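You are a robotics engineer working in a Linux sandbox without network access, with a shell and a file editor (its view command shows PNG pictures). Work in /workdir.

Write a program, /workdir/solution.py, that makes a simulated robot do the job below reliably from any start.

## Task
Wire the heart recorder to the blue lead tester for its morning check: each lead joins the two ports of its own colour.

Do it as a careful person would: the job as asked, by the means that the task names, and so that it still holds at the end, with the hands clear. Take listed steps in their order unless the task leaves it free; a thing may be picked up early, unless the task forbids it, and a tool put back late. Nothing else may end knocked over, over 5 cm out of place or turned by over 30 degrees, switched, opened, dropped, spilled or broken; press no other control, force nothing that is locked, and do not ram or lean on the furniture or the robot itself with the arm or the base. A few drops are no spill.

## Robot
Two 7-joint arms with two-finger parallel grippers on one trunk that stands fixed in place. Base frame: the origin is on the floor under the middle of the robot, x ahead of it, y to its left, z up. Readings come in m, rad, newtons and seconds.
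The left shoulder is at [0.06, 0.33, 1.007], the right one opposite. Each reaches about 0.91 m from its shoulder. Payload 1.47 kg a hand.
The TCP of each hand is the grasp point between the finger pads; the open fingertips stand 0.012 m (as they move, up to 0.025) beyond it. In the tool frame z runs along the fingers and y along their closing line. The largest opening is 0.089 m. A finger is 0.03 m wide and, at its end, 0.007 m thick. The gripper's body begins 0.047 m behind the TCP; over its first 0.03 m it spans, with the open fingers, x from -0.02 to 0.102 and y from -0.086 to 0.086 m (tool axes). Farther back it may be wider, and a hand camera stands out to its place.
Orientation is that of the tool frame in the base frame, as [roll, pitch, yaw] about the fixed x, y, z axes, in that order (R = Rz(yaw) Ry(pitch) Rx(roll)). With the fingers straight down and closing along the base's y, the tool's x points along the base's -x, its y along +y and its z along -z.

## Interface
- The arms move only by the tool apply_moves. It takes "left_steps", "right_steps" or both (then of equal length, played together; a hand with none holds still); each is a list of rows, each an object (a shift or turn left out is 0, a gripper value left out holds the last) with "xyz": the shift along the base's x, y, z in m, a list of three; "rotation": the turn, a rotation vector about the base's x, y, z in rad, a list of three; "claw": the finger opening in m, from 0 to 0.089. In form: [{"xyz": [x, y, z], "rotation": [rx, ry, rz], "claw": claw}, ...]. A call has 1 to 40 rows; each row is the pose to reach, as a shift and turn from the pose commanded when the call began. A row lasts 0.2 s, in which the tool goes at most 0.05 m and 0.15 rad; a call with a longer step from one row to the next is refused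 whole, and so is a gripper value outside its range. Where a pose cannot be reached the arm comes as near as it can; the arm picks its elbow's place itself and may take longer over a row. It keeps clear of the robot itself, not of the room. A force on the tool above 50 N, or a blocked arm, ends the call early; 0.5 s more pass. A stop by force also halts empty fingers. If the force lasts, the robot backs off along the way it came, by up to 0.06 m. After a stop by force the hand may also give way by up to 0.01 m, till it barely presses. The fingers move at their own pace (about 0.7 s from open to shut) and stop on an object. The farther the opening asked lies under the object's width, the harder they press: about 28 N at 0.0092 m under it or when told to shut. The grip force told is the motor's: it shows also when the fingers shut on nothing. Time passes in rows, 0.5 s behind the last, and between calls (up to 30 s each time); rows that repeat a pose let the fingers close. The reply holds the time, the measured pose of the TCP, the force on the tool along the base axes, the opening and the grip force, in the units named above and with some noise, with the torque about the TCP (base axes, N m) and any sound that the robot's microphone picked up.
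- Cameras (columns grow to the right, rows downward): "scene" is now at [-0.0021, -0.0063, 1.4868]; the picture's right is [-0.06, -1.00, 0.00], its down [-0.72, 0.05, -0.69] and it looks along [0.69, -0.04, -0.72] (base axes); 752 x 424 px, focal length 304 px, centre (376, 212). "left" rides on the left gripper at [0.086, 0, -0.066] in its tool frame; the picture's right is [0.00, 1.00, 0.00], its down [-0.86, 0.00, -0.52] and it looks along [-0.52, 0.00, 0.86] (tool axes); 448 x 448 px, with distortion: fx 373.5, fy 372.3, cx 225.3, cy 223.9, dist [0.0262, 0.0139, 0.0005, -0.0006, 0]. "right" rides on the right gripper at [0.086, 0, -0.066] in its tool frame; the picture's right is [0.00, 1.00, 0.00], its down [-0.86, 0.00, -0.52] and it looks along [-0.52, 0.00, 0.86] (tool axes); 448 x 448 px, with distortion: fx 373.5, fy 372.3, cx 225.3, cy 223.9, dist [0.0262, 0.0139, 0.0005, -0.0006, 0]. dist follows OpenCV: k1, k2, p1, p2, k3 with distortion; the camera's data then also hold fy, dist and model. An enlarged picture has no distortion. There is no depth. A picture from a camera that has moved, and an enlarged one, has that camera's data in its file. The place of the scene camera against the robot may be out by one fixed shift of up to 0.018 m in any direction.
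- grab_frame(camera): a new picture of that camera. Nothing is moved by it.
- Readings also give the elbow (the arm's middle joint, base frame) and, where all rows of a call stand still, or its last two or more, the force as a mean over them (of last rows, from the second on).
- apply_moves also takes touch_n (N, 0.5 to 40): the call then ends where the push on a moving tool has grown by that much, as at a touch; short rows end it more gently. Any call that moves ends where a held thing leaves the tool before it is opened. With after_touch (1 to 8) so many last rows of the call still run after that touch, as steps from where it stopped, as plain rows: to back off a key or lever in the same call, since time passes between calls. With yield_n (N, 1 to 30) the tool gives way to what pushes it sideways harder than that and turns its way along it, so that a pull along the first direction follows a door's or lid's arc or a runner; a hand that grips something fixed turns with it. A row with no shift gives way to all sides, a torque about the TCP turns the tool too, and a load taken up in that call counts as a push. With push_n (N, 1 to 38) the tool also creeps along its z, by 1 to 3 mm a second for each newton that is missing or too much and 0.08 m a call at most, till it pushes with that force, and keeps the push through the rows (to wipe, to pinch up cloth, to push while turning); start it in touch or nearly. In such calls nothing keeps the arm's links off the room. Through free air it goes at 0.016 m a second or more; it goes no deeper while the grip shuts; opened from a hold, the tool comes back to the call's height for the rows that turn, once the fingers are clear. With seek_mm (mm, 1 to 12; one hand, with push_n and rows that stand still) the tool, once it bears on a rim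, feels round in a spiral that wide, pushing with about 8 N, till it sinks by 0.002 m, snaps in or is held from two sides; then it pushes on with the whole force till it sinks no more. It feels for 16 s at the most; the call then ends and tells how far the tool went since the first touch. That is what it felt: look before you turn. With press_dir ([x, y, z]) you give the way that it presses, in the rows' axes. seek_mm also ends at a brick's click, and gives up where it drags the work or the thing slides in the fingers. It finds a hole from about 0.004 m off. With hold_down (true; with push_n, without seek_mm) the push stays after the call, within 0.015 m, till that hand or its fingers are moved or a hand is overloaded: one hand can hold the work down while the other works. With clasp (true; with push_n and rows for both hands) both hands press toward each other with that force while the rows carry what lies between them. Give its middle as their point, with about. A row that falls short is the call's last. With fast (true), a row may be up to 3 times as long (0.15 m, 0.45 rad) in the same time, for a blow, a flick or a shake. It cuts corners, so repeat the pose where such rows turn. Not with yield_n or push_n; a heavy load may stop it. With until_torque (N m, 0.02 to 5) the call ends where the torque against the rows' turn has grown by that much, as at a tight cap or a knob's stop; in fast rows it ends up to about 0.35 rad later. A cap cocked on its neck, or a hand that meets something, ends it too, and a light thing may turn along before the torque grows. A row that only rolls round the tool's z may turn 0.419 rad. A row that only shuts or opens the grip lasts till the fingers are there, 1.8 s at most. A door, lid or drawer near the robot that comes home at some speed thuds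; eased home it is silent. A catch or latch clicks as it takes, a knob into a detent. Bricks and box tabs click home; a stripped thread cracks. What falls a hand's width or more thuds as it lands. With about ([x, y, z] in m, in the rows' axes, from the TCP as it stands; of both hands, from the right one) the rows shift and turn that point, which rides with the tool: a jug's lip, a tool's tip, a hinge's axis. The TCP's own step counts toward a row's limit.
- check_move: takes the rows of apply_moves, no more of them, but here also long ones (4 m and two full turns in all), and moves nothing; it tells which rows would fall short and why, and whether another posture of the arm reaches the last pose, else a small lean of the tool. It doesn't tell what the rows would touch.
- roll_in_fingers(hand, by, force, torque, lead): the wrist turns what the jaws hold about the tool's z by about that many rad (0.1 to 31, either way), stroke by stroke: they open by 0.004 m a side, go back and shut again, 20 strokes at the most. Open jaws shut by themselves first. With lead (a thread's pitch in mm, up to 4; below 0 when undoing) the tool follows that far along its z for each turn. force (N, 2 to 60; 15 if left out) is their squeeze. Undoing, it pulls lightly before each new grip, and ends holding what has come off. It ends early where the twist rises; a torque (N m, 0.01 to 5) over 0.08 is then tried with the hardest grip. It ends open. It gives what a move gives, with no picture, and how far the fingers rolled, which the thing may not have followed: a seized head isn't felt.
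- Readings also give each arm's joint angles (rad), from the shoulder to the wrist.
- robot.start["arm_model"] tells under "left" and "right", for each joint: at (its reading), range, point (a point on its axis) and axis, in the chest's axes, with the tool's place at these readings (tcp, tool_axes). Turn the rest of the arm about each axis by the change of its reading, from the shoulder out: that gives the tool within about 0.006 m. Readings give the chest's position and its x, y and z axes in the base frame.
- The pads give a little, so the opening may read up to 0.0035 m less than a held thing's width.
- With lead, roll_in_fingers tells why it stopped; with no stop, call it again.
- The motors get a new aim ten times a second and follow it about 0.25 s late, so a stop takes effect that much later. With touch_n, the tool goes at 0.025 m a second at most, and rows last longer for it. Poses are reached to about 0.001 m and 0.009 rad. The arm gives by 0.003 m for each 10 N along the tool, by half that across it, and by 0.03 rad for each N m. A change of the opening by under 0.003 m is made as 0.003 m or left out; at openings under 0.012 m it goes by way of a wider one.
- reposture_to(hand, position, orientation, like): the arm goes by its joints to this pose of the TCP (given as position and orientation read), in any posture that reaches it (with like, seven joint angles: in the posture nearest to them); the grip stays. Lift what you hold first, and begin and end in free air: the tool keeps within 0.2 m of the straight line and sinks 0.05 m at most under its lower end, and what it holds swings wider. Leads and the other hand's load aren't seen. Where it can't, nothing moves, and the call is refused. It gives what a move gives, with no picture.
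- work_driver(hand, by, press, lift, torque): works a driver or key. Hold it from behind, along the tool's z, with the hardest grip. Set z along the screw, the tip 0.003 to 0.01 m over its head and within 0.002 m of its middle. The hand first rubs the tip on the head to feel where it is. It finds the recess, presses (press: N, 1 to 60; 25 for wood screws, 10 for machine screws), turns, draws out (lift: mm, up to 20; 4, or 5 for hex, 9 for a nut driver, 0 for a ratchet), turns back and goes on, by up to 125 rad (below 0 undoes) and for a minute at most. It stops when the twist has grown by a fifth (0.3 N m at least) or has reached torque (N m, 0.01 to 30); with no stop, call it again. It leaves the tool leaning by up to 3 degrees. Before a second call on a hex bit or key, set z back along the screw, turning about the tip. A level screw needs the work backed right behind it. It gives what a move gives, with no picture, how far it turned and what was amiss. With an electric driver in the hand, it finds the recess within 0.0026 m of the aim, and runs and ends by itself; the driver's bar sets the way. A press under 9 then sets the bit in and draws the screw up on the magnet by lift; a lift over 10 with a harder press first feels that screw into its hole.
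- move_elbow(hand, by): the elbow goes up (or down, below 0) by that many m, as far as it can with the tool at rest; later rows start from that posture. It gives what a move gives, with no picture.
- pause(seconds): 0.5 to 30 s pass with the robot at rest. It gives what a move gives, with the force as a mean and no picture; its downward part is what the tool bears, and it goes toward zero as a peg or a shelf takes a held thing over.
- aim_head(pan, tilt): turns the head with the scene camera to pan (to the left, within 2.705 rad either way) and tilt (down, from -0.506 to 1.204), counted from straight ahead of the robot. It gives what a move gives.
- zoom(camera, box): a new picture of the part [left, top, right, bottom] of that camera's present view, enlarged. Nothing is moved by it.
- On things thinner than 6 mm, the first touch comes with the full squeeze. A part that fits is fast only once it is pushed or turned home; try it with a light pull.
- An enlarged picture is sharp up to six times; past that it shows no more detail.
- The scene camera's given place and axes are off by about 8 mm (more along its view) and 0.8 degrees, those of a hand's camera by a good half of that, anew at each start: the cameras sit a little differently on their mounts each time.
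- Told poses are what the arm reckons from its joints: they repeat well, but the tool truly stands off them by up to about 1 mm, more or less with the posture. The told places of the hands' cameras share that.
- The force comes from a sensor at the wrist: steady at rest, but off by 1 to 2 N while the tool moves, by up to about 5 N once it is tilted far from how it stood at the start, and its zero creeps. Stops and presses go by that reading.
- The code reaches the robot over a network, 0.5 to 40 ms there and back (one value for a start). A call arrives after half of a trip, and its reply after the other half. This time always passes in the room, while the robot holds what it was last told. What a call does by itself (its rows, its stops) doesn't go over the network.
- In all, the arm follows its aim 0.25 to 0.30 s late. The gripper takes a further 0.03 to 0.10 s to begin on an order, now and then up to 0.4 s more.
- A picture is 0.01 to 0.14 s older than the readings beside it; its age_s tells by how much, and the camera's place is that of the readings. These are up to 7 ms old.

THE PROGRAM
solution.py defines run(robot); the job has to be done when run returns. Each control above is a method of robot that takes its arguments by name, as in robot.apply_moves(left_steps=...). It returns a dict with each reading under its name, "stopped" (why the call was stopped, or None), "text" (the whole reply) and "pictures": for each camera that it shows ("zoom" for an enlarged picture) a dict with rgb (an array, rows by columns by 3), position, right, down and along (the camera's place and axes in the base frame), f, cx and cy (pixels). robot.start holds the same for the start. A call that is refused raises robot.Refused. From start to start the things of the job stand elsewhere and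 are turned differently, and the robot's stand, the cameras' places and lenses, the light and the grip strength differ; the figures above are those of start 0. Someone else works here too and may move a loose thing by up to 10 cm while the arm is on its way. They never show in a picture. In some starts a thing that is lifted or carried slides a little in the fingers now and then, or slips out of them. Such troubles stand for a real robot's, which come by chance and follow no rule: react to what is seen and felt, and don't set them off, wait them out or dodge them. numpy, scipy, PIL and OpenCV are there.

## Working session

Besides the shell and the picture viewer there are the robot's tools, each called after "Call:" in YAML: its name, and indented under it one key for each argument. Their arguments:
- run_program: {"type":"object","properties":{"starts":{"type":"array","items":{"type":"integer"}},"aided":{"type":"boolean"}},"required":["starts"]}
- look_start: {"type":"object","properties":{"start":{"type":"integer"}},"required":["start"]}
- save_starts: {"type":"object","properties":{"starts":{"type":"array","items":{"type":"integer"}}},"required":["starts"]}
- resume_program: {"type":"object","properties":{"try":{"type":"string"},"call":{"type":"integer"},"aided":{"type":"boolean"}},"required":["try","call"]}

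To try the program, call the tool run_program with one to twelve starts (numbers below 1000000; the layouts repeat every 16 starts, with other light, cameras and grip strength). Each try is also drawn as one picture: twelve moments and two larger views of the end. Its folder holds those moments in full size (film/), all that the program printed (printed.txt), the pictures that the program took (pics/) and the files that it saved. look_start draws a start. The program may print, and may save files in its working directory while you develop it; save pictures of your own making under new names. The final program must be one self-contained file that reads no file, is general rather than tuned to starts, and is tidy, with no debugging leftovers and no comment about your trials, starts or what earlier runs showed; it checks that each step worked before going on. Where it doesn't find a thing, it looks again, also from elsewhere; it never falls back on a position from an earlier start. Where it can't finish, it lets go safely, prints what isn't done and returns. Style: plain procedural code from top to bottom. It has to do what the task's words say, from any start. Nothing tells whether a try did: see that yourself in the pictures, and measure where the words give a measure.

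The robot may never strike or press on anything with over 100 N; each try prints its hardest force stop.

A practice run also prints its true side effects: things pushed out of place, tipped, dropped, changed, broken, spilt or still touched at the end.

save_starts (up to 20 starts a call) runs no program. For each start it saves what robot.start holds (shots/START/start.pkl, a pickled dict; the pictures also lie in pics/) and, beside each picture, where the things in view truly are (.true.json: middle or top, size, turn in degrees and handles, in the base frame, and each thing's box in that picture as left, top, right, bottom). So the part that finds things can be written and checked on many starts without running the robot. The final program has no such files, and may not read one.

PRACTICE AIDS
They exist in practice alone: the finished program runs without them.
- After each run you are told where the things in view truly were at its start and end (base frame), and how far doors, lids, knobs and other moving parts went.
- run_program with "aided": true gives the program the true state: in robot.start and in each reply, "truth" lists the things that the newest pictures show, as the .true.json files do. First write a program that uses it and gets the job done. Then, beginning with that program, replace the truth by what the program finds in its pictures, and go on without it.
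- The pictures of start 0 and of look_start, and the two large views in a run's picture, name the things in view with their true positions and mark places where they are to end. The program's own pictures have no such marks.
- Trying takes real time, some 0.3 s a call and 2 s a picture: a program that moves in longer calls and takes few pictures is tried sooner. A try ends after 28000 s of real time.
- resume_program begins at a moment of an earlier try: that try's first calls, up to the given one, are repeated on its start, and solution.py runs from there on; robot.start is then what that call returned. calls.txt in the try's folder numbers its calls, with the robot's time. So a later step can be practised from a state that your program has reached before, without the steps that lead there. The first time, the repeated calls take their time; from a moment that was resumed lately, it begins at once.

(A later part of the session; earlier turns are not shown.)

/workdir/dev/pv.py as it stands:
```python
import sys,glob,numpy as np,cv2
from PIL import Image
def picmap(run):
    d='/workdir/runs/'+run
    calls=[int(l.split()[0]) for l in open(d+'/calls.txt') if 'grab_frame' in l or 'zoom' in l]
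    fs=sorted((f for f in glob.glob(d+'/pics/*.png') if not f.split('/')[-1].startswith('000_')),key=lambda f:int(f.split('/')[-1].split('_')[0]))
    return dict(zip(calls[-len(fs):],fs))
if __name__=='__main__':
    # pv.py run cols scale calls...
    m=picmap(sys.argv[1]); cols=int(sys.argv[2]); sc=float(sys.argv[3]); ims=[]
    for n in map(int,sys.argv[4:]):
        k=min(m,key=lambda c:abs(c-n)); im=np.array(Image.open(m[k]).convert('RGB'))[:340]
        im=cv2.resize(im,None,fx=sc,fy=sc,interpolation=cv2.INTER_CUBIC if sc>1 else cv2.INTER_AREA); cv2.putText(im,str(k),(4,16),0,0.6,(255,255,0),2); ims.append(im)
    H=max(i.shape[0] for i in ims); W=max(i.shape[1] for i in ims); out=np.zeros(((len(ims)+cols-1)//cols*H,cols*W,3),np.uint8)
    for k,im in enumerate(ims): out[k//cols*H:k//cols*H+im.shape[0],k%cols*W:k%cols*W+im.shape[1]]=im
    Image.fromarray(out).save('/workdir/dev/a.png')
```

```bash
cd /workdir && python3 dev/sum.py 026 | cut -c1-210 | grep -v "survey"
```

```text
== 026_start2
   green 0.669,-0.193 PULL #34 [0.6695, -0.2933, 0.7692] c0/1 z0.3 loose g1.6 LAY z0.1
   black 0.649,-0.386  #60 s.74 h-81 tw0 c4/4 z-0.0 firm g12.4 p1 f-2.5 >4.1 R >0.7 ~2.3 ~4.4 * ~6.5 OK
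   white 0.578,-0.425  #118 s.79 h-83 tw0 c2/2 z0.9 firm g12.4 p1 f-1.2 >5.8 R >2.0 ~4.0 ~5.2 ~6.4 * ~8.6 OK
   red   0.631,-0.502  #177 s.77 h-91 tw0 c3/3 z-0.1 firm g12.4 p1 f-2.0 >5.5 R >1.6 ~3.1 ~3.8 * ~5.8 OK
   green 0.699,-0.441 PULL #236 [0.6247, -0.368, 0.7692] c0/0 z0.0 loose g2.8 LAY z-0.7
   green 0.677,-0.413 PULL #265 [0.6268, -0.3422, 0.7692] c0/0 z0.3 loose g2.8 LAY z-0.7
   green 0.608,-0.388  #294 s.60 h-107 tw0 c8/9 z13.1 None g19.2
   green 0.608,-0.388 PULL #315 [0.6185, -0.352, 0.7692] c0/3 z0.6 loose g2.4 LAY z-0.7
   green 0.607,-0.337  #342 s.85 h-105 tw16 c1/2 z0.4 firm g12.4 p1 f-2.3 >3.8 R >2.0 ~5.1 * ~6.8 OK
   green 0.609,-0.184 0.0667 #398 s.76 h14 tw0 c3/3 z0.3 firm g12.4 LAY z0.7
   red   0.629,-0.105  #428 s.85 h83 tw-8 c5/6 z-0.1 firm g12.4 p1 f-0.8 >6.9 R >2.0 ~3.8 ~6.0 * ~7.9 OK
   green 0.583,-0.143  #486 s.84 h61 tw-8 c4/5 z0.1 firm g12.4 p1 f-0.8 >6.1 R >3.9 * ~7.5 OK
   black 0.593,0.015  #541 s.77 h106 tw0 c1/1 z0.1 firm g12.4 p1 f0.5 >7.0 R >2.8 ~4.9 ~7.0 * ~8.6 OK
   white 0.539,-0.058  #601 s.81 h82 tw0 c0/0 z-0.2 firm g12.4 p1 f-0.5 >6.8 R >2.2 ~4.9 * ~7.3 OK
     END t=1189.9 calls=658 real=1655 cpu=87
== 026_start5
   red   0.730,-0.388 PULL #38 [0.6402, -0.2415, 0.7691] c6/8 z6.6 None g0.0
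   red   0.730,-0.387 PULL #58 [0.6356, -0.2294, 0.7691] c0/1 z0.4 loose g2.0 LAY z-0.7
   red   0.615,-0.016  #87 s.76 h106 tw-16 c10/11 z1.2 firm g12.3 p1 f-2.8 >3.7 R >1.6 ~3.0 ~5.2 * ~7.1 OK
   green 0.553,0.102  #147 s.79 h88 tw0 c1/1 z1.0 firm g12.3 p1 f-0.8 >5.5 R * >8.3 OK
   black 0.621,0.130  #207 s.75 h108 tw-24 c1/4 z1.5 firm g12.3 p1 f-0.1 >6.9 R >3.0 ~4.3 ~5.5 ~7.1 * ~8.4 OK
   white 0.583,0.137  #271 s.69 h89 tw0 c0/0 z1.0 firm g12.3 p1 f-1.3 >5.4 R >2.9 ~5.1 ~8.2 * ~10.0 OK
   red   0.712,-0.353 PULL #335 [0.6491, -0.27, 0.7691] c0/3 z0.2 loose g1.7 LAY z0.2
   red   0.673,-0.323 PULL #360 [0.6317, -0.2722, 0.7691] c0/0 z0.3 loose g1.1 LAY z0.3
   red   0.652,-0.277 PULL #403 [0.6342, -0.2141, 0.7691] c0/0 z0.1 loose g1.7 LAY z0.1
     !! #440 apply_moves [0.6366, -0.2196, 0.7761] [-0.4, 0.2, 1.9] 0.0 stopped in row 1 (right hand): the held thing left the tool; the commanded pose is now the measured one ['stopped in row 1 (right hand): t
   red   0.641,-0.232 0.0035 #430 s.81 h-90 tw48 c1/9 z1.2 None g0.0
   red   0.659,-0.237 PULL #451 [0.6415, -0.2004, 0.7691] c0/1 z0.2 loose g2.0 LAY z-0.8
   red   0.655,-0.202 -0.1521 #491 s.87 h-55 tw0 c4/5 z0.2 firm g12.3 LAY z0.7
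   black 0.583,-0.255  #533 s.68 h-79 tw0 c7/7 z2.8 loose g12.3 LAY z3.8
   black 0.601,-0.217  #577 s.80 h-61 tw8 c3/4 z0.4 firm g12.0 p3 f-1.5 >5.2 R >3.8 ~6.6 * ~8.6 OK
   white 0.564,-0.227  #639 s.80 h-83 tw0 c0/0 z-0.2 firm g12.3 p1 f0.4 >7.4 R >3.4 ~4.8 ~6.2 ~6.8 ~7.0 ~7.3 ~7.6 ~7.7 R >5.5 ~5.7 ~6.0 ~6.1 ~6.2 ~6.4 ~6.4 ~6.5 R >3.6 ~4.7 ~5.4 ~5.8 ~6.1 ~6.4 ~6.7 ~7.1 NOSNAP 
   red   0.630,-0.274  #733 s.72 h-139 tw156 c0/12 None g88.8
   red   0.630,-0.274 PULL #747 [0.6142, -0.1372, 0.7691] c2/5 z0.5 loose g3.1 LAY NOCARRY zNone
   red   0.632,-0.276 -0.0778 #772 s.70 h-134 tw148 c0/13 None g88.8
   red   0.632,-0.276 PULL #786 [0.5965, -0.118, 0.7691] c0/0 z0.2 loose g3.9 LAY NOCARRY z2.2
   red   0.632,-0.277 -0.0770 #812 s.69 h-131 tw148 c0/13 None g88.8
   red   0.632,-0.277 -0.0774 #826 s.76 h-131 tw148 c0/13 None g88.8
   red   0.632,-0.277 -0.0774 #840 s.78 h-131 tw148 c0/13 None g88.8
   red   0.632,-0.277 -0.0773 #854 s.70 h-131 tw148 c0/13 None g88.8
   red   0.632,-0.277 -0.0774 #868 s.74 h-131 tw148 c0/13 None g88.8
   red   0.632,-0.277 -0.0770 #882 s.72 h-131 tw148 c0/13 None g88.8
   red   0.632,-0.277 -0.0774 #896 s.70 h-131 tw148 c0/13 None g88.8
   red   0.632,-0.277 -0.0773 #910 s.70 h-131 tw148 c0/13 None g88.8
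   red   0.632,-0.277 -0.0771 #924 s.67 h-131 tw148 c0/13 None g88.8
   red   0.632,-0.277 -0.0774 #938 s.72 h-131 tw148 c0/13 None g88.8
   red   0.632,-0.277 -0.0775 #952 s.73 h-131 tw148 c0/13 None g88.8
   red   0.632,-0.277 -0.0774 #966 s.74 h-131 tw148 c0/13 None g88.8
   red   0.632,-0.276 -0.0777 #980 s.78 h-131 tw148 c0/13 None g88.8
   red   0.632,-0.277 -0.0774 #994 s.72 h-131 tw148 c0/13 None g88.8
   red   0.632,-0.277 -0.0774 #1008 s.74 h-131 tw148 c0/13 None g88.8
   red   0.632,-0.277 -0.0775 #1022 s.74 h-131 tw148 c0/13 None g88.8
   red   0.632,-0.277 -0.0772 #1036 s.73 h-131 tw148 c0/13 None g88.8
     END t=1894.7 calls=1042 real=2855 cpu=215
== 026_start8
   black 0.699,-0.542 PULL #35 [0.692, -0.4976, 0.7689] c0/3 z0.8 loose g1.6 LAY z0.2
   red   0.589,-0.052  #61 s.81 h105 tw0 c7/7 z0.5 firm g12.5 p1 f-0.5 >6.5 R >1.9 ~3.5 ~4.9 * ~6.7 OK
   black 0.710,-0.148 PULL #120 [0.669, -0.2885, 0.7689] c0/0 z0.5 loose g1.6 LAY z0.3
   black 0.710,-0.202 PULL #147 [0.6694, -0.2458, 0.7689] c0/2 z0.4 loose g2.3 LAY z-0.4
   black 0.693,-0.163 0.1249 #173 s.73 h69 tw0 c1/3 z0.4 firm g12.5 LAY z0.9
   green 0.560,-0.176  #203 s.87 h110 tw0 c2/2 z0.4 firm g12.5 p1 f-0.0 >6.4 R >2.3 ~4.4 ~5.6 ~7.1 * ~9.4 OK
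   white 0.624,-0.062  #261 s.52 h88 tw0 c0/0 z0.5 firm g12.5 p1 f1.3 >8.0 R >1.6 ~4.3 ~6.6 * ~8.8 OK
   black 0.671,-0.044  #318 s.77 h58 tw-16 c4/5 z0.5 firm g12.5 p1 f-0.9 >6.1 R >2.3 ~3.9 ~6.0 * ~8.2 OK
   black 0.679,-0.415  #375 s.66 h-76 tw0 c3/3 z0.4 firm g12.5 p1 f0.0 >6.3 R >3.5 ~5.5 ~6.9 * ~8.5 OK
   white 0.605,-0.451  #434 s.79 h-89 tw0 c4/4 z3.6 loose g12.5 LAY z4.1
   white 0.661,-0.475  #463 s.69 h-67 tw0 c1/1 z0.4 firm g12.5 p1 f2.3 >9.2 R >3.5 ~5.1 ~6.3 ~7.8 * ~9.3 OK
   red   0.698,-0.487  #522 s.82 h-53 tw24 c0/4 z0.8 firm g12.5 p1 f1.6 >8.4 R >3.3 ~4.8 ~6.3 * ~7.8 OK
   green 0.593,-0.530  #576 s.82 h-99 tw0 c0/0 z0.4 firm g12.5 p1 f0.8 >8.2 R * >6.6 OK
     END t=1208.5 calls=638 real=1606 cpu=80
== 026_start9
   black 0.699,-0.486 PULL #35 [0.6857, -0.4201, 0.769] c6/15 z0.7 loose g3.5 LAY z0.8
   black 0.716,-0.077 PULL #62 [0.6283, -0.1986, 0.769] c2/2 z-0.0 loose g2.5 LAY zNone
   red   0.703,-0.497 PULL #88 [0.6834, -0.4448, 0.769] c3/7 z0.6 loose g3.5 LAY z3.4
   black 0.571,-0.395  #115 s.62 h-51 tw0 c5/5 z3.6 loose g12.5 LAY z4.2
   black 0.728,-0.063 PULL #144 [0.6738, -0.1368, 0.769] c0/0 z0.1 loose g1.5 LAY zNone
   red   0.704,-0.157  #169 s.84 h31 tw0 c19/19 z0.1 firm g12.5 p1 f0.7 >6.9 R * >8.0 OK
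   green 0.589,-0.173  #221 s.79 h95 tw0 c8/8 z3.4 loose g12.5 LAY z4.0
   black 0.718,-0.108 PULL #251 [0.6584, -0.1493, 0.769] c0/0 z0.1 loose g2.5 LAY zNone
   green 0.642,-0.192  #278 s.67 h51 tw0 c8/8 z3.3 loose g12.5 LAY z3.9
   green 0.665,-0.205  #306 s.71 h54 tw0 c7/7 z3.0 loose g12.5 LAY z3.7
   green 0.636,-0.196  #333 s.78 h54 tw0 c6/6 z3.2 loose g12.5 LAY z3.7
   green 0.665,-0.204  #361 s.73 h52 tw0 c6/6 z2.3 loose g12.5 LAY z3.0
   green 0.636,-0.196  #388 s.81 h55 tw0 c6/6 z3.1 loose g12.5 LAY z4.2
   green 0.666,-0.204  #416 s.58 h52 tw0 c5/5 z0.3 firm g12.5 p1 f-1.4 >5.7 R >4.3 * ~7.4 OK
   black 0.690,-0.106  #469 s.74 h42 tw-24 c6/8 z0.5 firm g12.0 p1 f-3.1 >3.6 R >1.4 * ~5.5 OK
   white 0.626,-0.044  #521 s.68 h89 tw0 c0/0 z-0.0 firm g12.5 p1 f-0.5 >6.7 R >2.9 * ~6.9 OK
   black 0.663,-0.468  #580 s.74 h-65 tw0 c0/0 z0.3 firm g12.5 p1 f0.6 >7.6 R >3.9 ~6.6 * ~8.9 OK
   white 0.633,-0.431  #636 s.50 h-80 tw-8 c4/5 z6.0 None g0.0
   white 0.636,-0.432 PULL #661 [0.6225, -0.3902, 0.769] c2/2 z2.6 None g0.0
   white 0.645,-0.425 PULL #682 [0.6257, -0.3584, 0.769] c0/0 z0.2 loose g2.0 LAY z1.1
   white 0.601,-0.410  #710 s.64 h-90 tw0 c4/4 z3.2 loose g12.0 LAY z3.7
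   white 0.641,-0.398  #741 s.78 h-56 tw0 c0/0 z0.4 firm g12.5 p1 f-0.3 >7.4 R >3.2 ~6.0 * ~7.9 OK
   red   0.584,-0.453  #796 s.82 h-51 tw0 c8/8 z3.8 loose g12.5 LAY z4.3
   red   0.629,-0.439 -0.1289 #825 s.77 h-36 tw0 c2/2 z0.2 firm g12.0 LAY z0.9
   red   0.620,-0.557  #854 s.74 h-68 tw0 c0/0 z0.2 firm g12.5 p1 f1.5 >7.6 R >4.6 ~6.3 * ~9.3 OK
   green 0.621,-0.501  #913 s.84 h-70 tw0 c0/0 z0.3 firm g12.5 p1 f1.6 >7.9 R >5.1 * ~8.5 OK
     END t=1730.3 calls=971 real=2196 cpu=148
```

```bash
cd /workdir && python3 dev/pv.py 026_start9 4 1 33 60 86 142 167 225 282 310 337 365 420 640 714 794 800 829; awk '/> wire_plug #639/,/< wire_plug/' runs/026_start5/log.txt | grep -v TRUTH | cut -c1-150 | sed -n 18,52p; grep -h " haul\|HAUL" runs/026_start*/log.txt | grep -o "ho[-0-9.]* dj[-0-9.]*" | tr -d 'hodj' | python3 -c "
import sys,numpy as np
a=np.array([l.split() for l in sys.stdin],float); print(len(a),np.percentile(a[:,0],[0,2,10,50]),np.percentile(a[:,1],[0,10,50,90,100]))"; grep -h "HAUL" runs/026_start*/log.txt | cut -c1-200
```

```text
    < face_port True
    > find_hole #661 t=1169.4
      press 3.5 lim 6.0 -> [0.4, 5.8, 0.3] 0.4:-3.5,-0.3,0.2
      press 4.0 lim 3.4 -> [1.8, 0.8, 0.7] 1.8:-3.6,0.9,-1.4
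    < find_hole 0.0004
    press 11.5 lim 6.4 -> [7.4, 1.0, 1.7] 3.9:-3.0,0.6,-1.5 4.6:-5.6,-0.5,-0.7 5.4:-7.4,0.1,0.2 7.4:-7.1,0.6,-1.1
    > push_home #672 t=1184.0
      regrip [-0.0054, 0, -0.0090] 0.0123 [-0.0, -0.4, -0.2]
      press 11.5 lim 12.5 -> [3.4, 0.8, -6.8] 1.6:-3.7,-0.4,-0.2 2.2:-6.6,-0.5,0.8 2.8:-9.1,0.4,-0.4 3.4:-11.2,-0.5,0.2
      twist -> [4.8, 0.2, -6.8] [-9.6, 0.2, -0.8] 0.0123 False
      twist -> [6.2, 0.6, -6.9] [-11.6, -0.3, 0.4] 0.0123 False
      twist -> [6.8, 0.5, -6.7] [-13.5, 0.4, -0.7] 0.0123 False
      twist -> [7.0, 0.8, -7.0] [-12.8, -0.8, 0.6] 0.0123 False
      twist -> [7.3, 0.8, -7.1] [-14.3, 0.1, 1.2] 0.0123 False
      twist -> [7.6, 0.5, -7.3] [-14.4, -0.1, 1.3] 0.0123 False
      twist -> [7.7, 0.7, -7.5] [-13.0, -1.2, 0.9] 0.0123 False
      regrip [-0.0030, 0, 0] 0.0123 [-0.3, 2.4, -0.1]
      press 8.5 lim 16.4 -> [5.5, 0.7, -6.6] 5.4:-3.7,1.6,-0.0 5.5:-5.9,0.8,-0.2 5.5:-10.9,-0.3,1.4
      twist -> [5.7, 0.7, -6.8] [-10.1, -0.1, -0.1] 0.0123 False
      twist -> [6.0, 0.8, -7.1] [-10.3, -0.0, -0.2] 0.0123 False
      twist -> [6.1, 0.7, -7.2] [-11.4, -0.4, 1.2] 0.0123 False
      twist -> [6.2, 0.7, -7.2] [-10.6, -0.3, 0.4] 0.0123 False
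      twist -> [6.4, 0.7, -7.3] [-11.2, -0.2, 1.2] 0.0123 False
      twist -> [6.4, 0.7, -7.3] [-11.1, -0.6, 1.5] 0.0123 False
      twist -> [6.5, 0.7, -7.3] [-10.5, -0.3, -0.1] 0.0123 False
      regrip [-0.0030, 0, 0] 0.0123 [-0.5, -2.2, 0.0]
      press 13.5 lim 14.4 -> [3.6, 0.8, -6.9] 3.5:-4.7,-1.9,1.6 3.6:-8.8,-1.2,1.0 3.7:-10.8,-0.3,-0.9 3.6:-15.3,-0.6,0.4
      twist -> [4.7, 0.7, -7.6] [-13.3, -0.4, -0.7] 0.012 False
      twist -> [5.4, 0.5, -7.5] [-15.6, -0.4, 0.5] 0.012 False
      twist -> [5.8, 0.4, -7.5] [-15.7, -0.5, 0.4] 0.012 False
      twist -> [6.1, 0.6, -7.6] [-15.9, 0.2, 1.3] 0.012 False
      twist -> [6.4, 0.6, -7.7] [-15.7, -0.4, 0.9] 0.012 False
      twist -> [6.7, 0.3, -7.7] [-14.8, 0.4, 0.6] 0.0123 False
      twist -> [7.1, 0.6, -7.7] [-15.4, -0.7, 0.7] 0.0123 False
    < push_home False
291 [-0.02   0.006  0.039  0.134] [-1.    0.01  0.13  0.62  1.32]
```

View /workdir/dev/a.png

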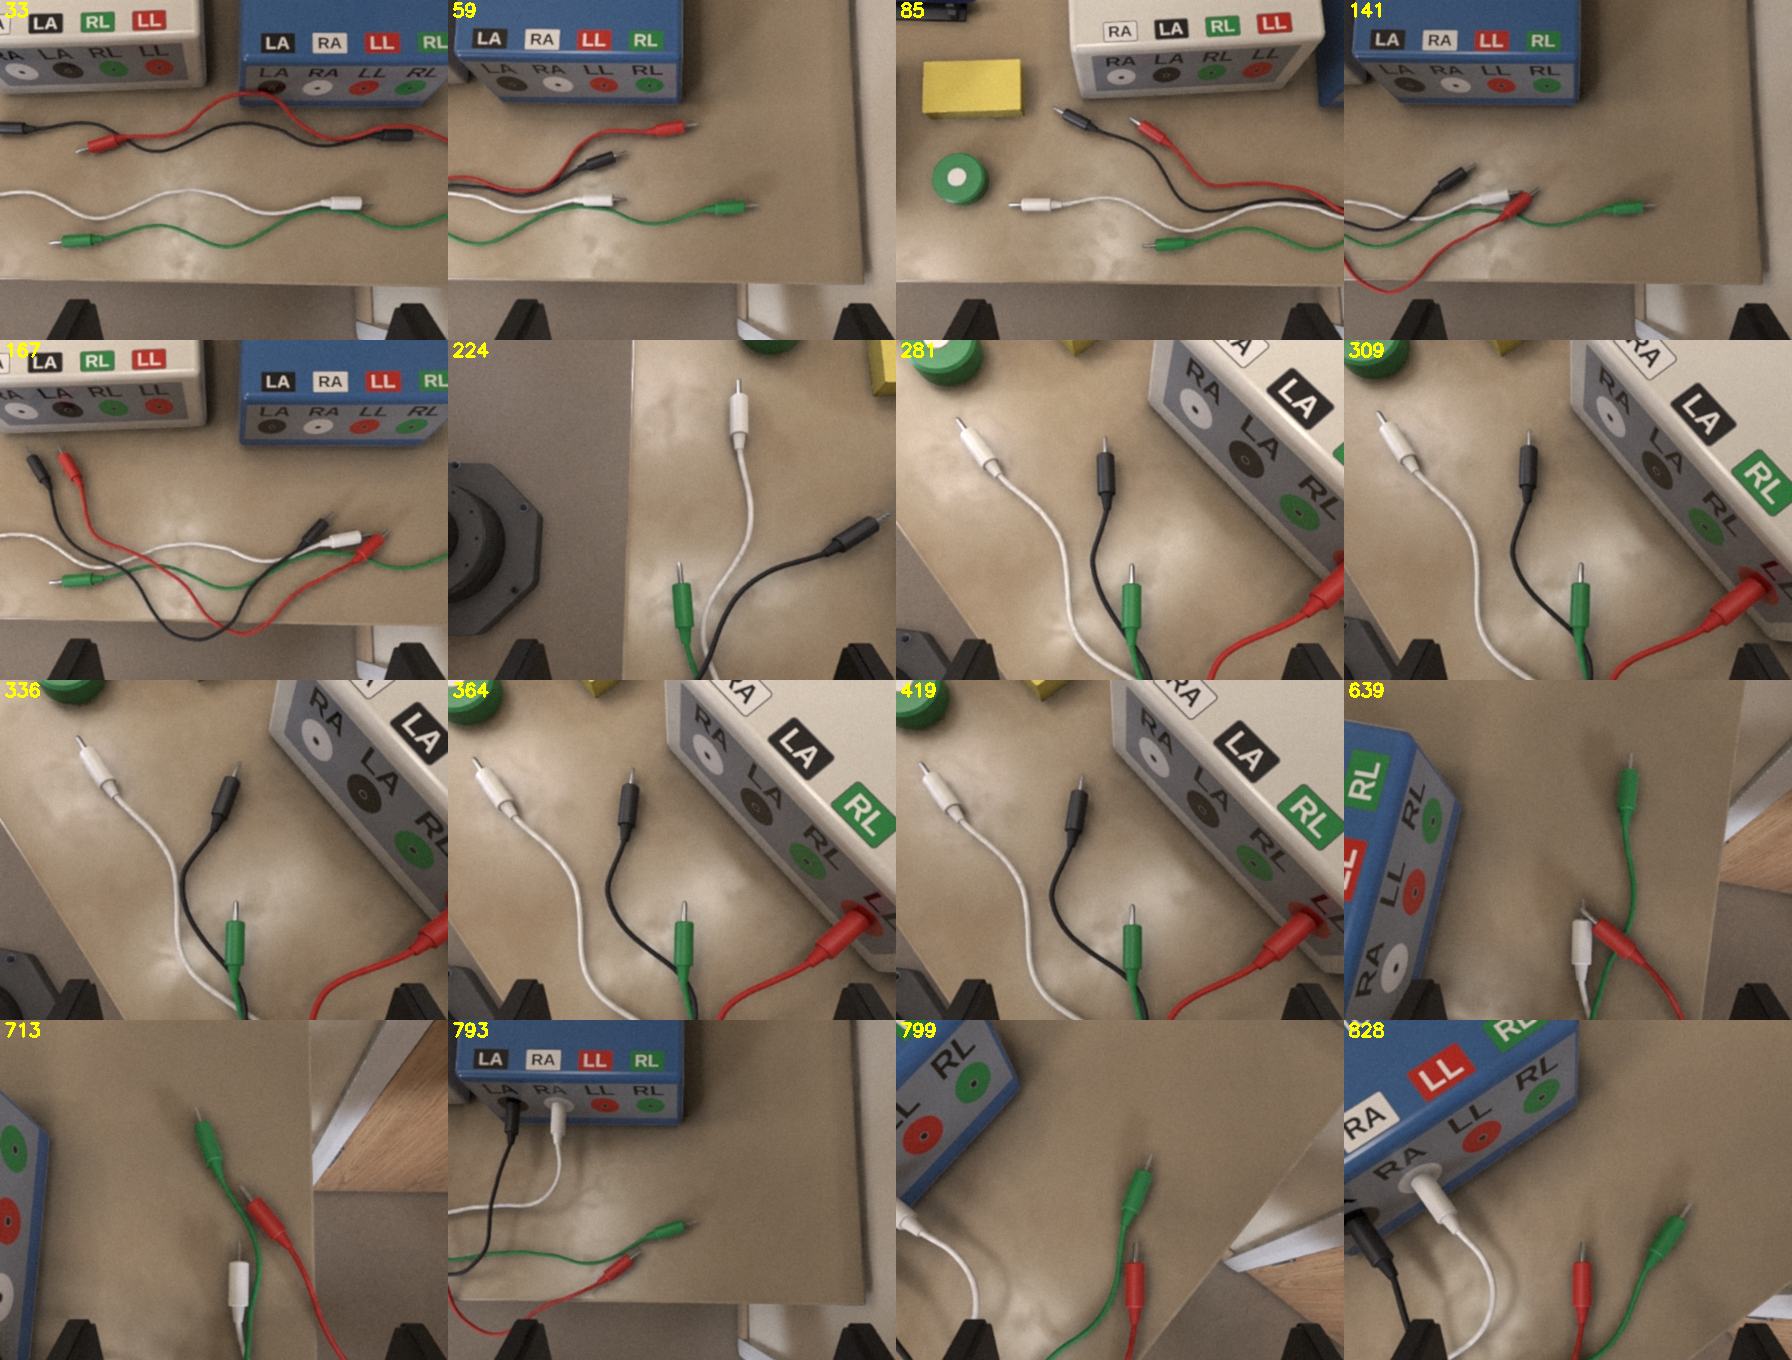

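```bash
cd /workdir; ls; cat build.sh; wc -l src/*; cat src/10_head.py src/20_motion.py
```

```text
__pycache__
build.sh
dev
pics
runs
shots
solution.py
src
src_v1
start0
#!/bin/sh
cd /workdir; if [ "$1" = final ]; then cat src/*.py > solution.py; else cat src/*.py dev/tail.py > solution.py; fi
python3 -m py_compile solution.py && wc -l solution.py
   68 src/10_head.py
  154 src/20_motion.py
   79 src/30_camera.py
  124 src/40_panels.py
  151 src/50_plugs.py
  185 src/60_grasp.py
  148 src/70_insert.py
  144 src/80_run.py
 1053 total
"""Wire the heart recorder to the lead tester: each lead joins the two ports of its own colour.

The right hand does the work. It leans back so that its camera looks straight down on the plug
that it holds. Lengths are in m, forces in N and angles in rad; `job` is a dict with the robot,
its last reply and what has been found so far.
"""
import itertools

import cv2
import numpy as np
from scipy.optimize import least_squares
from scipy.spatial.transform import Rotation

UP = np.array([0.0, 0.0, 1.0])
COLOURS = ("red", "green", "black", "white")
# What tells each colour from its surroundings, as weights on the logarithms of red, green and blue.
TINTS = np.array([[2.5, -2.5, 0], [-2.5, 2.5, 0], [-1.2, -1.2, -1.2], [1.2, 1.2, 1.2]], np.float32).T

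# The bench and the two devices. The bench's height is only where the search begins; it is measured.
USUAL_BENCH = 0.74
RECORDER_SIZE = np.array([0.24, 0.21, 0.085])
TESTER_SIZE = np.array([0.14, 0.186, 0.085])
PORT_HEIGHT = 0.042
PORT_PITCH = 0.042
DISC_RADIUS = 0.013

# A plug, measured along its axis from the middle of its body.
PLUG_RADIUS = 0.006
PLUG_WIDTHS = (0.0110, 0.0137)
BODY_END = 0.014
PIN_TIP = 0.028
LEAD_LENGTH = 0.45
# Patches that its colour fills and leaves bare from above: rear, front, right and left edge in mm.
PLUG_FILLS = ((-14, 14, 2, 6), (-14, 14, -6, -2), (9, 14, -5, 5), (-14, -9, -5, 5), (-30, -14, -2, 2))
PLUG_LEAVES = ((-14, 14, 6, 10), (-14, 14, -10, -6), (14, 20, 2.5, 7), (14, 20, -7, -2.5),
               (-22, -14, 4, 8), (-22, -14, -8, -4), (29, 35, -3, 3))
# The same for a stretch of cable.
CABLE_FILLS = ((-14, 0, -1.2, 1.2), (0, 14, -1.2, 1.2))
CABLE_LEAVES = ((-14, 14, 3.5, 6.5), (-14, 14, -6.5, -3.5))

# A push that doesn't shove the tester along, and the twist under which a tight pin still goes in with it.
PUSH = 11.5
TWIST = np.radians(18)
# A pull on a lead that shows it is tight, well under what would drag a device.
TAUT = 5

# The hand at its lean.
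LEAN = np.radians(40)
WIDE_OPEN = 0.089
EMPTY_GAP = 0.001
WRIST_BACK = 0.28
TWISTS = np.radians(np.arange(-48, 49, 8))
SAFE_HEIGHT = 0.13
FINGER_DROP = 0.0287
GRIP_AHEAD = 0.0054
BODY_AHEAD = 0.011
FINGERTIP = np.array([0.0150, 0, 0.0239])
# The force that grows on a blocked hand for each m that it is told to go: ahead, to the left and up.
STIFFNESS = np.array([[2400, 400, -800], [200, 1100, -100], [-700, -200, 1400]])
# Its cross-sections: place along the tool's z, lowest x and half of the width with shut fingers.
HAND_SECTIONS = np.array([(-0.125, -0.057, 0.052), (-0.086, -0.057, 0.052), (-0.080, -0.020, 0.052), (-0.043, -0.020, 0.052),
                          (-0.035, -0.016, 0.031), (-0.021, -0.016, 0.018), (0.014, -0.016, 0.014), (0.025, -0.016, 0.007)])


# Where the hand looks down from, counted from the bench between the two rows of ports.
NEAR_STATIONS = ((-0.21, 0.17, 0.25), (-0.21, -0.02, 0.25), (-0.21, -0.21, 0.25))
FAR_STATIONS = ((-0.27, 0.08, 0.22), (-0.27, -0.12, 0.22), (-0.15, 0.30, 0.25), (-0.12, 0.08, 0.22), (-0.12, -0.12, 0.22),
                (-0.15, -0.28, 0.25))

# ---------------------------------------------------------------- moving the arm

def level_axes(heading):
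    """Columns: ahead along the heading, to its left, up."""
    return Rotation.from_euler("z", heading).as_matrix()


def leaning(heading):
    """Tool axes with the fingers pointing down and ahead, and the camera above their tips."""
    sin, cos = np.sin(LEAN), np.cos(LEAN)
    return level_axes(heading) @ np.array([[cos, 0, sin], [0, -1, 0], [sin, 0, -cos]])


def tool_pose(job):
    reply = job["reply"]
    return np.array(reply["right_position"]), Rotation.from_euler("xyz", reply["right_orientation"]).as_matrix()


def hand_heading(job):
    tool = tool_pose(job)[1]
    return np.arctan2(tool[1, 0], tool[0, 0])


def felt_force(job):
    return np.array(job["reply"].get("right_mean force", job["reply"]["right_force"]))


def arm_places(job, joints):
    """TCP, tool axes, elbow and the tip of the elbow's housing at these joint angles."""
    model = job["robot"].start["arm_model"]["right"]
    turns = Rotation.from_rotvec(np.array(model["axis"]) * (joints - model["at"])[:, None]).as_matrix()
    axes, origin = np.array(job["reply"]["chest axes"]).T, np.array(job["reply"]["chest position"])
    for number, (point, turn) in enumerate(zip(np.array(model["point"]), turns)):
        if number == 3:
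            elbow = origin + axes @ point
            housing = elbow - 0.125 * axes @ model["axis"][3]
        origin = origin + axes @ (point - turn @ point)
        axes = axes @ turn
    return origin + axes @ model["tcp"], axes @ np.array(model["tool_axes"]).T, elbow, housing


def best_posture(job, position, axes):
    """Joint angles for a pose, with the elbow tucked in and the forearm untwisted; None if out of reach.

    The second joint keeps its sign, so that the elbow never swings out on the way between two such postures.
    """
    def misfit(joints):
        tcp, tool, elbow, housing = arm_places(job, joints)
        return np.r_[1000 * (tcp - position), 300 * Rotation.from_matrix(tool @ axes.T).as_rotvec(),
                     60 * max(0, job["right bound"] - min(housing[1], elbow[1] - 0.06)), 60 * max(0, elbow[1] + 0.16),
                     2 * (joints[1] * np.sin(joints[2]) + 0.2), 1.5 * joints[4], 10 * max(0, abs(joints[6]) - 2.7)]

    if (position - WRIST_BACK * axes[:, 2])[1] - 0.06 < job["right bound"]:
        return None
    low, high = np.array(job["robot"].start["arm_model"]["right"]["range"]).T
    bearing = np.arctan2(position[1] + 0.33, position[0] - 0.06)
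    twist = (bearing - np.arctan2(axes[1, 0], axes[0, 0]) + np.pi) % (2 * np.pi) - np.pi
    low[1], low[4], high[4] = 0.1, -1.3, 1.3
    seed = np.clip([bearing + 0.8, 0.5, -0.8, 2.0, 0, 0.3, twist], low + 0.05, high - 0.05)
    fit = least_squares(misfit, seed, bounds=(low + 0.02, high - 0.02), xtol=1e-4, ftol=1e-4, max_nfev=80)
    return fit.x if np.linalg.norm(fit.fun[:6]) < 1 and fit.cost < 6 else None


def swing(job, position, axes, flipped=False):
    """Go to a pose in free air by the joints. Flipped is the same posture with the shoulder turned over. Tells if it went."""
    joints = best_posture(job, position, axes)
    if joints is None:
        return False
    if flipped:
        joints[:3] = joints[0] - np.pi, -joints[1], joints[2] + np.pi
    try:
        job["reply"] = job["robot"].reposture_to(
            hand="right", position=position.tolist(), like=joints.tolist(),
            orientation=Rotation.from_matrix(axes).as_euler("xyz").tolist())
    except job["robot"].Refused:
        return False
    return not job["reply"]["stopped"]


def waypoints(job, position, heading, hop):
    """Evenly spaced leaning poses from here to there, the last of them included."""
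    here, start = tool_pose(job)[0], hand_heading(job)
    count = int(np.ceil(max(np.linalg.norm(position - here), 0.2 * abs(heading - start), 0.001) / hop))
    return [(here + part * (position - here), leaning(start + part * (heading - start)))
            for part in np.arange(1, count + 1) / count]


def in_reach(job, position, heading):
    return best_posture(job, position, leaning(heading)) is not None


def travel(job, position, heading):
    """Go to a leaning pose with a free hand, in hops that keep near the straight line. Tells if it got there."""
    went = in_reach(job, position, heading)
    for pose in waypoints(job, position, heading, 0.2) if went else []:
        went = swing(job, *pose)
        if job["reply"]["stopped"]:
            break
    return went


def play(job, rows, **options):
    """Move the right hand through these rows, listening for a snap. Tells if nothing stopped it."""
    job["reply"] = job["robot"].apply_moves(right_steps=rows, **options)
    job["snapped"] |= "snap" in job["reply"]["text"]
    return not job["reply"]["stopped"]


def nudge(job, shift, turn=(0, 0, 0), step=0.03, rest=0, claw=None, **options):
    """Shift and turn the tool along a straight line, in rows no longer than `step`."""
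    count = int(np.clip(np.ceil(max(np.linalg.norm(shift) / step, np.linalg.norm(turn) / 0.12)), 1, 40 - rest))
    rows = []
    for part in np.minimum(np.arange(1, count + rest + 1) / count, 1):
        rows.append({"xyz": (part * np.array(shift)).tolist(), "rotation": (part * np.array(turn)).tolist()})
        if claw is not None:
            rows[-1]["claw"] = min(float(claw), WIDE_OPEN)
    return play(job, rows, **options)


def glide(job, position, axes, **options):
    """Go straight to a nearby pose. Tells if nothing stopped the hand."""
    here, tool = tool_pose(job)
    return nudge(job, position - here, Rotation.from_matrix(axes @ tool.T).as_rotvec(), **options)


def haul(job, position, heading):
    """Go to a leaning pose slowly, giving way at once if a lead pulls tight or snags. Tells if it got there."""
    slack = felt_force(job)
    for pose in waypoints(job, position, heading, 0.1):
        before = tool_pose(job)[0]
        if not glide(job, *pose, touch_n=TAUT) or np.linalg.norm(felt_force(job) - slack) > TAUT + 2:
            back = before - tool_pose(job)[0]
            nudge(job, back * min(1, 0.02 / (np.linalg.norm(back) + 1e-6)), touch_n=TAUT)
            return False
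        joints = best_posture(job, *pose)
        if joints is not None and np.abs(joints - job["reply"]["right_joint angles"]).max() > 0.15:
            swing(job, *pose)
    return True


def set_claw(job, opening):
    nudge(job, (0, 0, 0), claw=opening)


def ready_arms(job):
    """Park the left arm. Turn the right shoulder over into its working posture, far from the wall on the right."""
    shift = np.array([0.33, 0.38, 1.12]) - job["reply"]["left_position"]
    count = int(np.linalg.norm(shift) / 0.04) + 1
    job["reply"] = job["robot"].apply_moves(
        left_steps=[{"xyz": (shift * row / count).tolist()} for row in range(1, count + 1)])
    for flipped in (job["reply"]["right_joint angles"][1] < 0, False):
        swing(job, np.array([0.50, 0.08, 1.02]), leaning(0), flipped)
```

```bash
cd /workdir; cat src/30_camera.py src/40_panels.py
```

```text
# ---------------------------------------------------------------- the hand's camera

def view_from(picture):
    """A picture as logarithms of its colours, with its camera's data."""
    return {"log": np.log(picture["rgb"].astype(np.float32) + 6), "position": np.array(picture["position"]),
            "axes": np.array([picture["right"], picture["down"], picture["along"]]).T,
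            "focal": np.array([picture["f"], picture.get("fy", picture["f"])]),
            "centre": np.array([picture["cx"], picture["cy"]]) - 0.5, "dist": picture.get("dist", np.zeros(5))}


def take_view(job, box=None):
    if box is None:
        return view_from(job["robot"].grab_frame(camera="right")["pictures"]["right"])
    return view_from(job["robot"].zoom(camera="right", box=box)["pictures"]["zoom"])


def project(mount, view, points):
    """Pixels of points. `mount` is how the camera sits off its told place: a shift and a turn in its axes."""
    turn = Rotation.from_rotvec(mount[3:]).as_matrix()
    local = (points - view["position"] - view["axes"] @ mount[:3]) @ (view["axes"] @ turn)
    x, y = np.moveaxis(local[..., :2] / np.maximum(local[..., 2:], 1e-3), -1, 0)
    k1, k2, p1, p2, _ = view["dist"]
    square = np.minimum(x * x + y * y, 2)
    gain = 1 + square * (k1 + k2 * square) + 2 * (p1 * y + p2 * x)
    return np.stack([x * gain + p2 * square, y * gain + p1 * square], -1) * view["focal"] + view["centre"]


def colours_at(job, view, points):
    """Log colours seen at a 2-D array of points; NaN outside the picture."""
    pixels = project(job["mount"], view, points).astype(np.float32)
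    return cv2.remap(view["log"], pixels, None, cv2.INTER_LINEAR, borderValue=(np.nan,) * 3)


def grid(origin, first, second):
    """The points origin + first[i] + second[j]."""
    return origin + first[:, None] + second[None, :]


def steps(direction, reach, step):
    """Evenly spaced shifts along a direction, to either side of zero."""
    count = round(reach / step)
    return np.outer(np.arange(-count, count + 1) * step, direction)


def outline_scores(job, view, centres, outline, margin):
    """For each place of a grid and each colour, up to 1: how well a patch of that colour has this outline.

    The outline is a list of points from its centre, each with the direction out of the patch.
    """
    total = np.zeros(centres.shape[:2] + (len(COLOURS),), np.float32)
    for point, outward in outline:
        inner, outer = (colours_at(job, view, centres + point + way * margin * outward) for way in (-1, 1))
        total += np.tanh(np.nan_to_num(inner - outer) @ TINTS)
    return total / len(outline)


def fit_outline(job, view, centre, plane, reach, outline, colour):
    """Slide an outline in a plane onto a patch of that colour. Gives its centre and its score."""
    for reach, step, margin in ((reach, 0.001, 0.0018), (0.002, 0.00025, 0.001)):
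        centres = grid(centre, steps(plane[0], reach, step), steps(plane[1], reach, step))
        scores = outline_scores(job, view, centres, outline, margin)[..., COLOURS.index(colour)]
        if scores.max() < 0.05:
            return centre, 0
        near = np.linalg.norm(centres - centres.reshape(-1, 3)[scores.argmax()], axis=-1) < 2 * margin
        weights = np.maximum(scores - 0.85 * scores.max(), 0) * near
        centre = np.tensordot(weights, centres, 2) / weights.sum()
    return centre, scores.max()


def fingertip_sighting(job, view):
    """Where the tips of the shut fingers are, and the pixel at which they show."""
    position, tool = tool_pose(job)
    right, down, _ = view["axes"].T
    outline = [(side * 0.0065 * right + back * down, side * right) for side in (-1, 1) for back in (0.002, 0.003, 0.004)]
    outline += [(side * across * right, -down) for side in (-1, 1) for across in (0.003, 0.004, 0.005)]
    seen, _ = fit_outline(job, view, position + tool @ FINGERTIP, (right, down), 0.016, outline, "black")
    return view, position + tool @ FINGERTIP, project(job["mount"], view, seen)


# ---------------------------------------------------------------- finding the ports

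def disc_outline(heading, count):
    angles = (np.arange(count) + 0.5) * 2 * np.pi / count
    spokes = [level_axes(heading) @ [0, np.cos(angle), np.sin(angle)] for angle in angles]
    return [(DISC_RADIUS * spoke, spoke) for spoke in spokes]


def port_place(panel, colour):
    return panel["middle"] + level_axes(panel["heading"])[:, 1] * (1.5 - panel["order"].index(colour)) * PORT_PITCH


def outward(job, panel):
    """The way from the other device to this one: 1 to the left, -1 to the right."""
    return 1 if panel is job["panels"][0] else -1


def search_panels(job, views, middle, reach, headings, orders):
    """Rows of four discs, in one of these orders of colours, around a place: the best first."""
    found = []
    for heading in headings:
        ahead, left, _ = level_axes(heading).T
        centres = grid(middle, steps(ahead, reach[0], 0.0015), steps(-left, reach[1] + 1.5 * PORT_PITCH, PORT_PITCH / 14))
        scores = np.max([outline_scores(job, view, centres, disc_outline(heading, 8), 0.003) for view in views], axis=0)
        width = scores.shape[1] - 3 * 14
        for order in orders:
            rows = np.mean([scores[:, 14 * slot:14 * slot + width, COLOURS.index(colour)]
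                            for slot, colour in enumerate(order)], axis=0)
            for _ in range(2):
                i, j = np.unravel_index(rows.argmax(), rows.shape)
                found.append({"score": rows[i, j], "middle": centres[i, j + 21], "heading": heading, "order": order})
                rows[:, max(0, j - 50):j + 50] = -1
    return sorted(found, key=lambda panel: -panel["score"])


def disc_sightings(job, view, panel):
    """The pixel of each of the panel's discs that shows clearly, by its colour."""
    plane = (UP, level_axes(panel["heading"])[:, 1])
    outline = disc_outline(panel["heading"], 32)
    fits = {colour: fit_outline(job, view, port_place(panel, colour), plane, 0.009, outline, colour) for colour in COLOURS}
    return {colour: project(job["mount"], view, centre) for colour, (centre, score) in fits.items() if score > 0.3}


def moved_panel(panel, change):
    return dict(panel, middle=panel["middle"] + [change[0], change[1], 0], heading=panel["heading"] + change[2])


def calibrate(job, views, fingertips):
    """Fit the camera's mount, the ports' height and both panels to all that the views show."""
    discs = [(view, number, colour, pixel) for view in views for number, panel in enumerate(job["panels"])
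             for colour, pixel in disc_sightings(job, view, panel).items()]

    def misfit(unknown):
        mount, rise = unknown[:6], unknown[6] * UP
        panels = [moved_panel(panel, change) for panel, change in zip(job["panels"], unknown[7:].reshape(-1, 3))]
        errors = [project(mount, view, port_place(panels[number], colour) + rise) - pixel
                  for view, number, colour, pixel in discs]
        errors += [3 * (project(mount, view, place) - pixel) for view, place, pixel in fingertips]
        return np.concatenate(errors + [mount[:3] / 0.004, mount[3:] / 0.008])

    unknown = least_squares(misfit, np.r_[job["mount"], np.zeros(7)], loss="soft_l1", x_scale=0.001).x
    job["mount"] = unknown[:6]
    job["bench"] += unknown[6]
    for panel, change in zip(job["panels"], unknown[7:].reshape(-1, 3)):
        panel.update(moved_panel(panel, change))
        panel["middle"][2] += unknown[6]


def refit_panel(job, views, panel, colour=None):
    """Follow a small shift of the panel, minding one port above all. Tells the colours of the discs seen."""
    discs = [(view, name, pixel) for view in views for name, pixel in disc_sightings(job, view, panel).items()]

    def misfit(change):
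        errors = [(project(job["mount"], view, port_place(moved_panel(panel, change), name)) - pixel)
                  * (5 if name == colour else 0.5) for view, name, pixel in discs]
        return np.concatenate(errors + [change / [0.02, 0.02, 0.02]])

    panel.update(moved_panel(panel, least_squares(misfit, np.zeros(3), loss="soft_l1", x_scale=0.001).x))
    return [name for _, name, _ in discs]


def track_panel(job, views, panel):
    """Search around the panel's last place, and follow it if it has been moved. Tells if it had."""
    headings = panel["heading"] + np.radians(np.arange(-20, 21, 5))
    best = search_panels(job, views, panel["middle"], (0.11, 0.11), headings, [panel["order"]])[0]
    same = search_panels(job, views, panel["middle"], (0.003, 0.003), [panel["heading"]], [panel["order"]])[0]
    if best["score"] < max(0.45, same["score"] + 0.12):
        return False
    panel.update(best)
    refit_panel(job, views, panel)
    return True


def find_panels(job):
    """Look over the bench for both rows of ports, look at each from near and calibrate. Tells if both were found."""
    headings, orders = np.radians(np.arange(-32, 33, 4)), list(itertools.permutations(COLOURS))
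    views, panels, fingertips = [], [], []
    for stations in (((0.51, 0.01), (0.51, -0.13), (0.51, -0.27)), ((0.58, -0.27), (0.58, -0.06), (0.58, 0.15)),
                     ((0.44, 0.15), (0.44, -0.06), (0.44, -0.27))):
        views += [take_view(job) for x, y in stations if travel(job, np.array([x, y, job["bench"] + 0.25]), 0)]
        if views:
            found = search_panels(job, views, np.array([0.72, -0.1, job["bench"] + PORT_HEIGHT]), (0.15, 0.4), headings, orders)
            panels = [found[0], next(panel for panel in found if abs(panel["middle"][1] - found[0]["middle"][1]) > 0.16)]
            if panels[1]["score"] > 0.55:
                break
    else:
        return False
    job["panels"] = sorted(panels, key=lambda panel: -panel["middle"][1])
    job["right bound"] = min(job["right bound"], job["panels"][1]["middle"][1] - 1.5 * PORT_PITCH - 0.13)
    set_claw(job, 0)
    blueness = []
    for panel in job["panels"]:
        axes = level_axes(panel["heading"])
        travel(job, panel["middle"] + axes @ [-0.14, 0, 0.10], panel["heading"])
        views.append(take_view(job))
        fingertips.append(fingertip_sighting(job, views[-1]))
        panel.update(search_panels(job, views[-1:], panel["middle"], (0.11, 0.11), headings, orders)[0], plugged={})
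        rim = colours_at(job, views[-1], grid(panel["middle"] + 0.040 * UP, steps(UP, 0.003, 0.001), steps(axes[:, 1], 0.08, 0.002)))
        blueness.append(np.nanmedian(rim[..., 2] - rim[..., 0]))
    for panel, blue in zip(job["panels"], blueness):
        panel["name"], panel["size"] = ("tester", TESTER_SIZE) if blue == max(blueness) else ("recorder", RECORDER_SIZE)
    calibrate(job, views, fingertips)
    return all(panel["score"] > 0.55 for panel in job["panels"])
```

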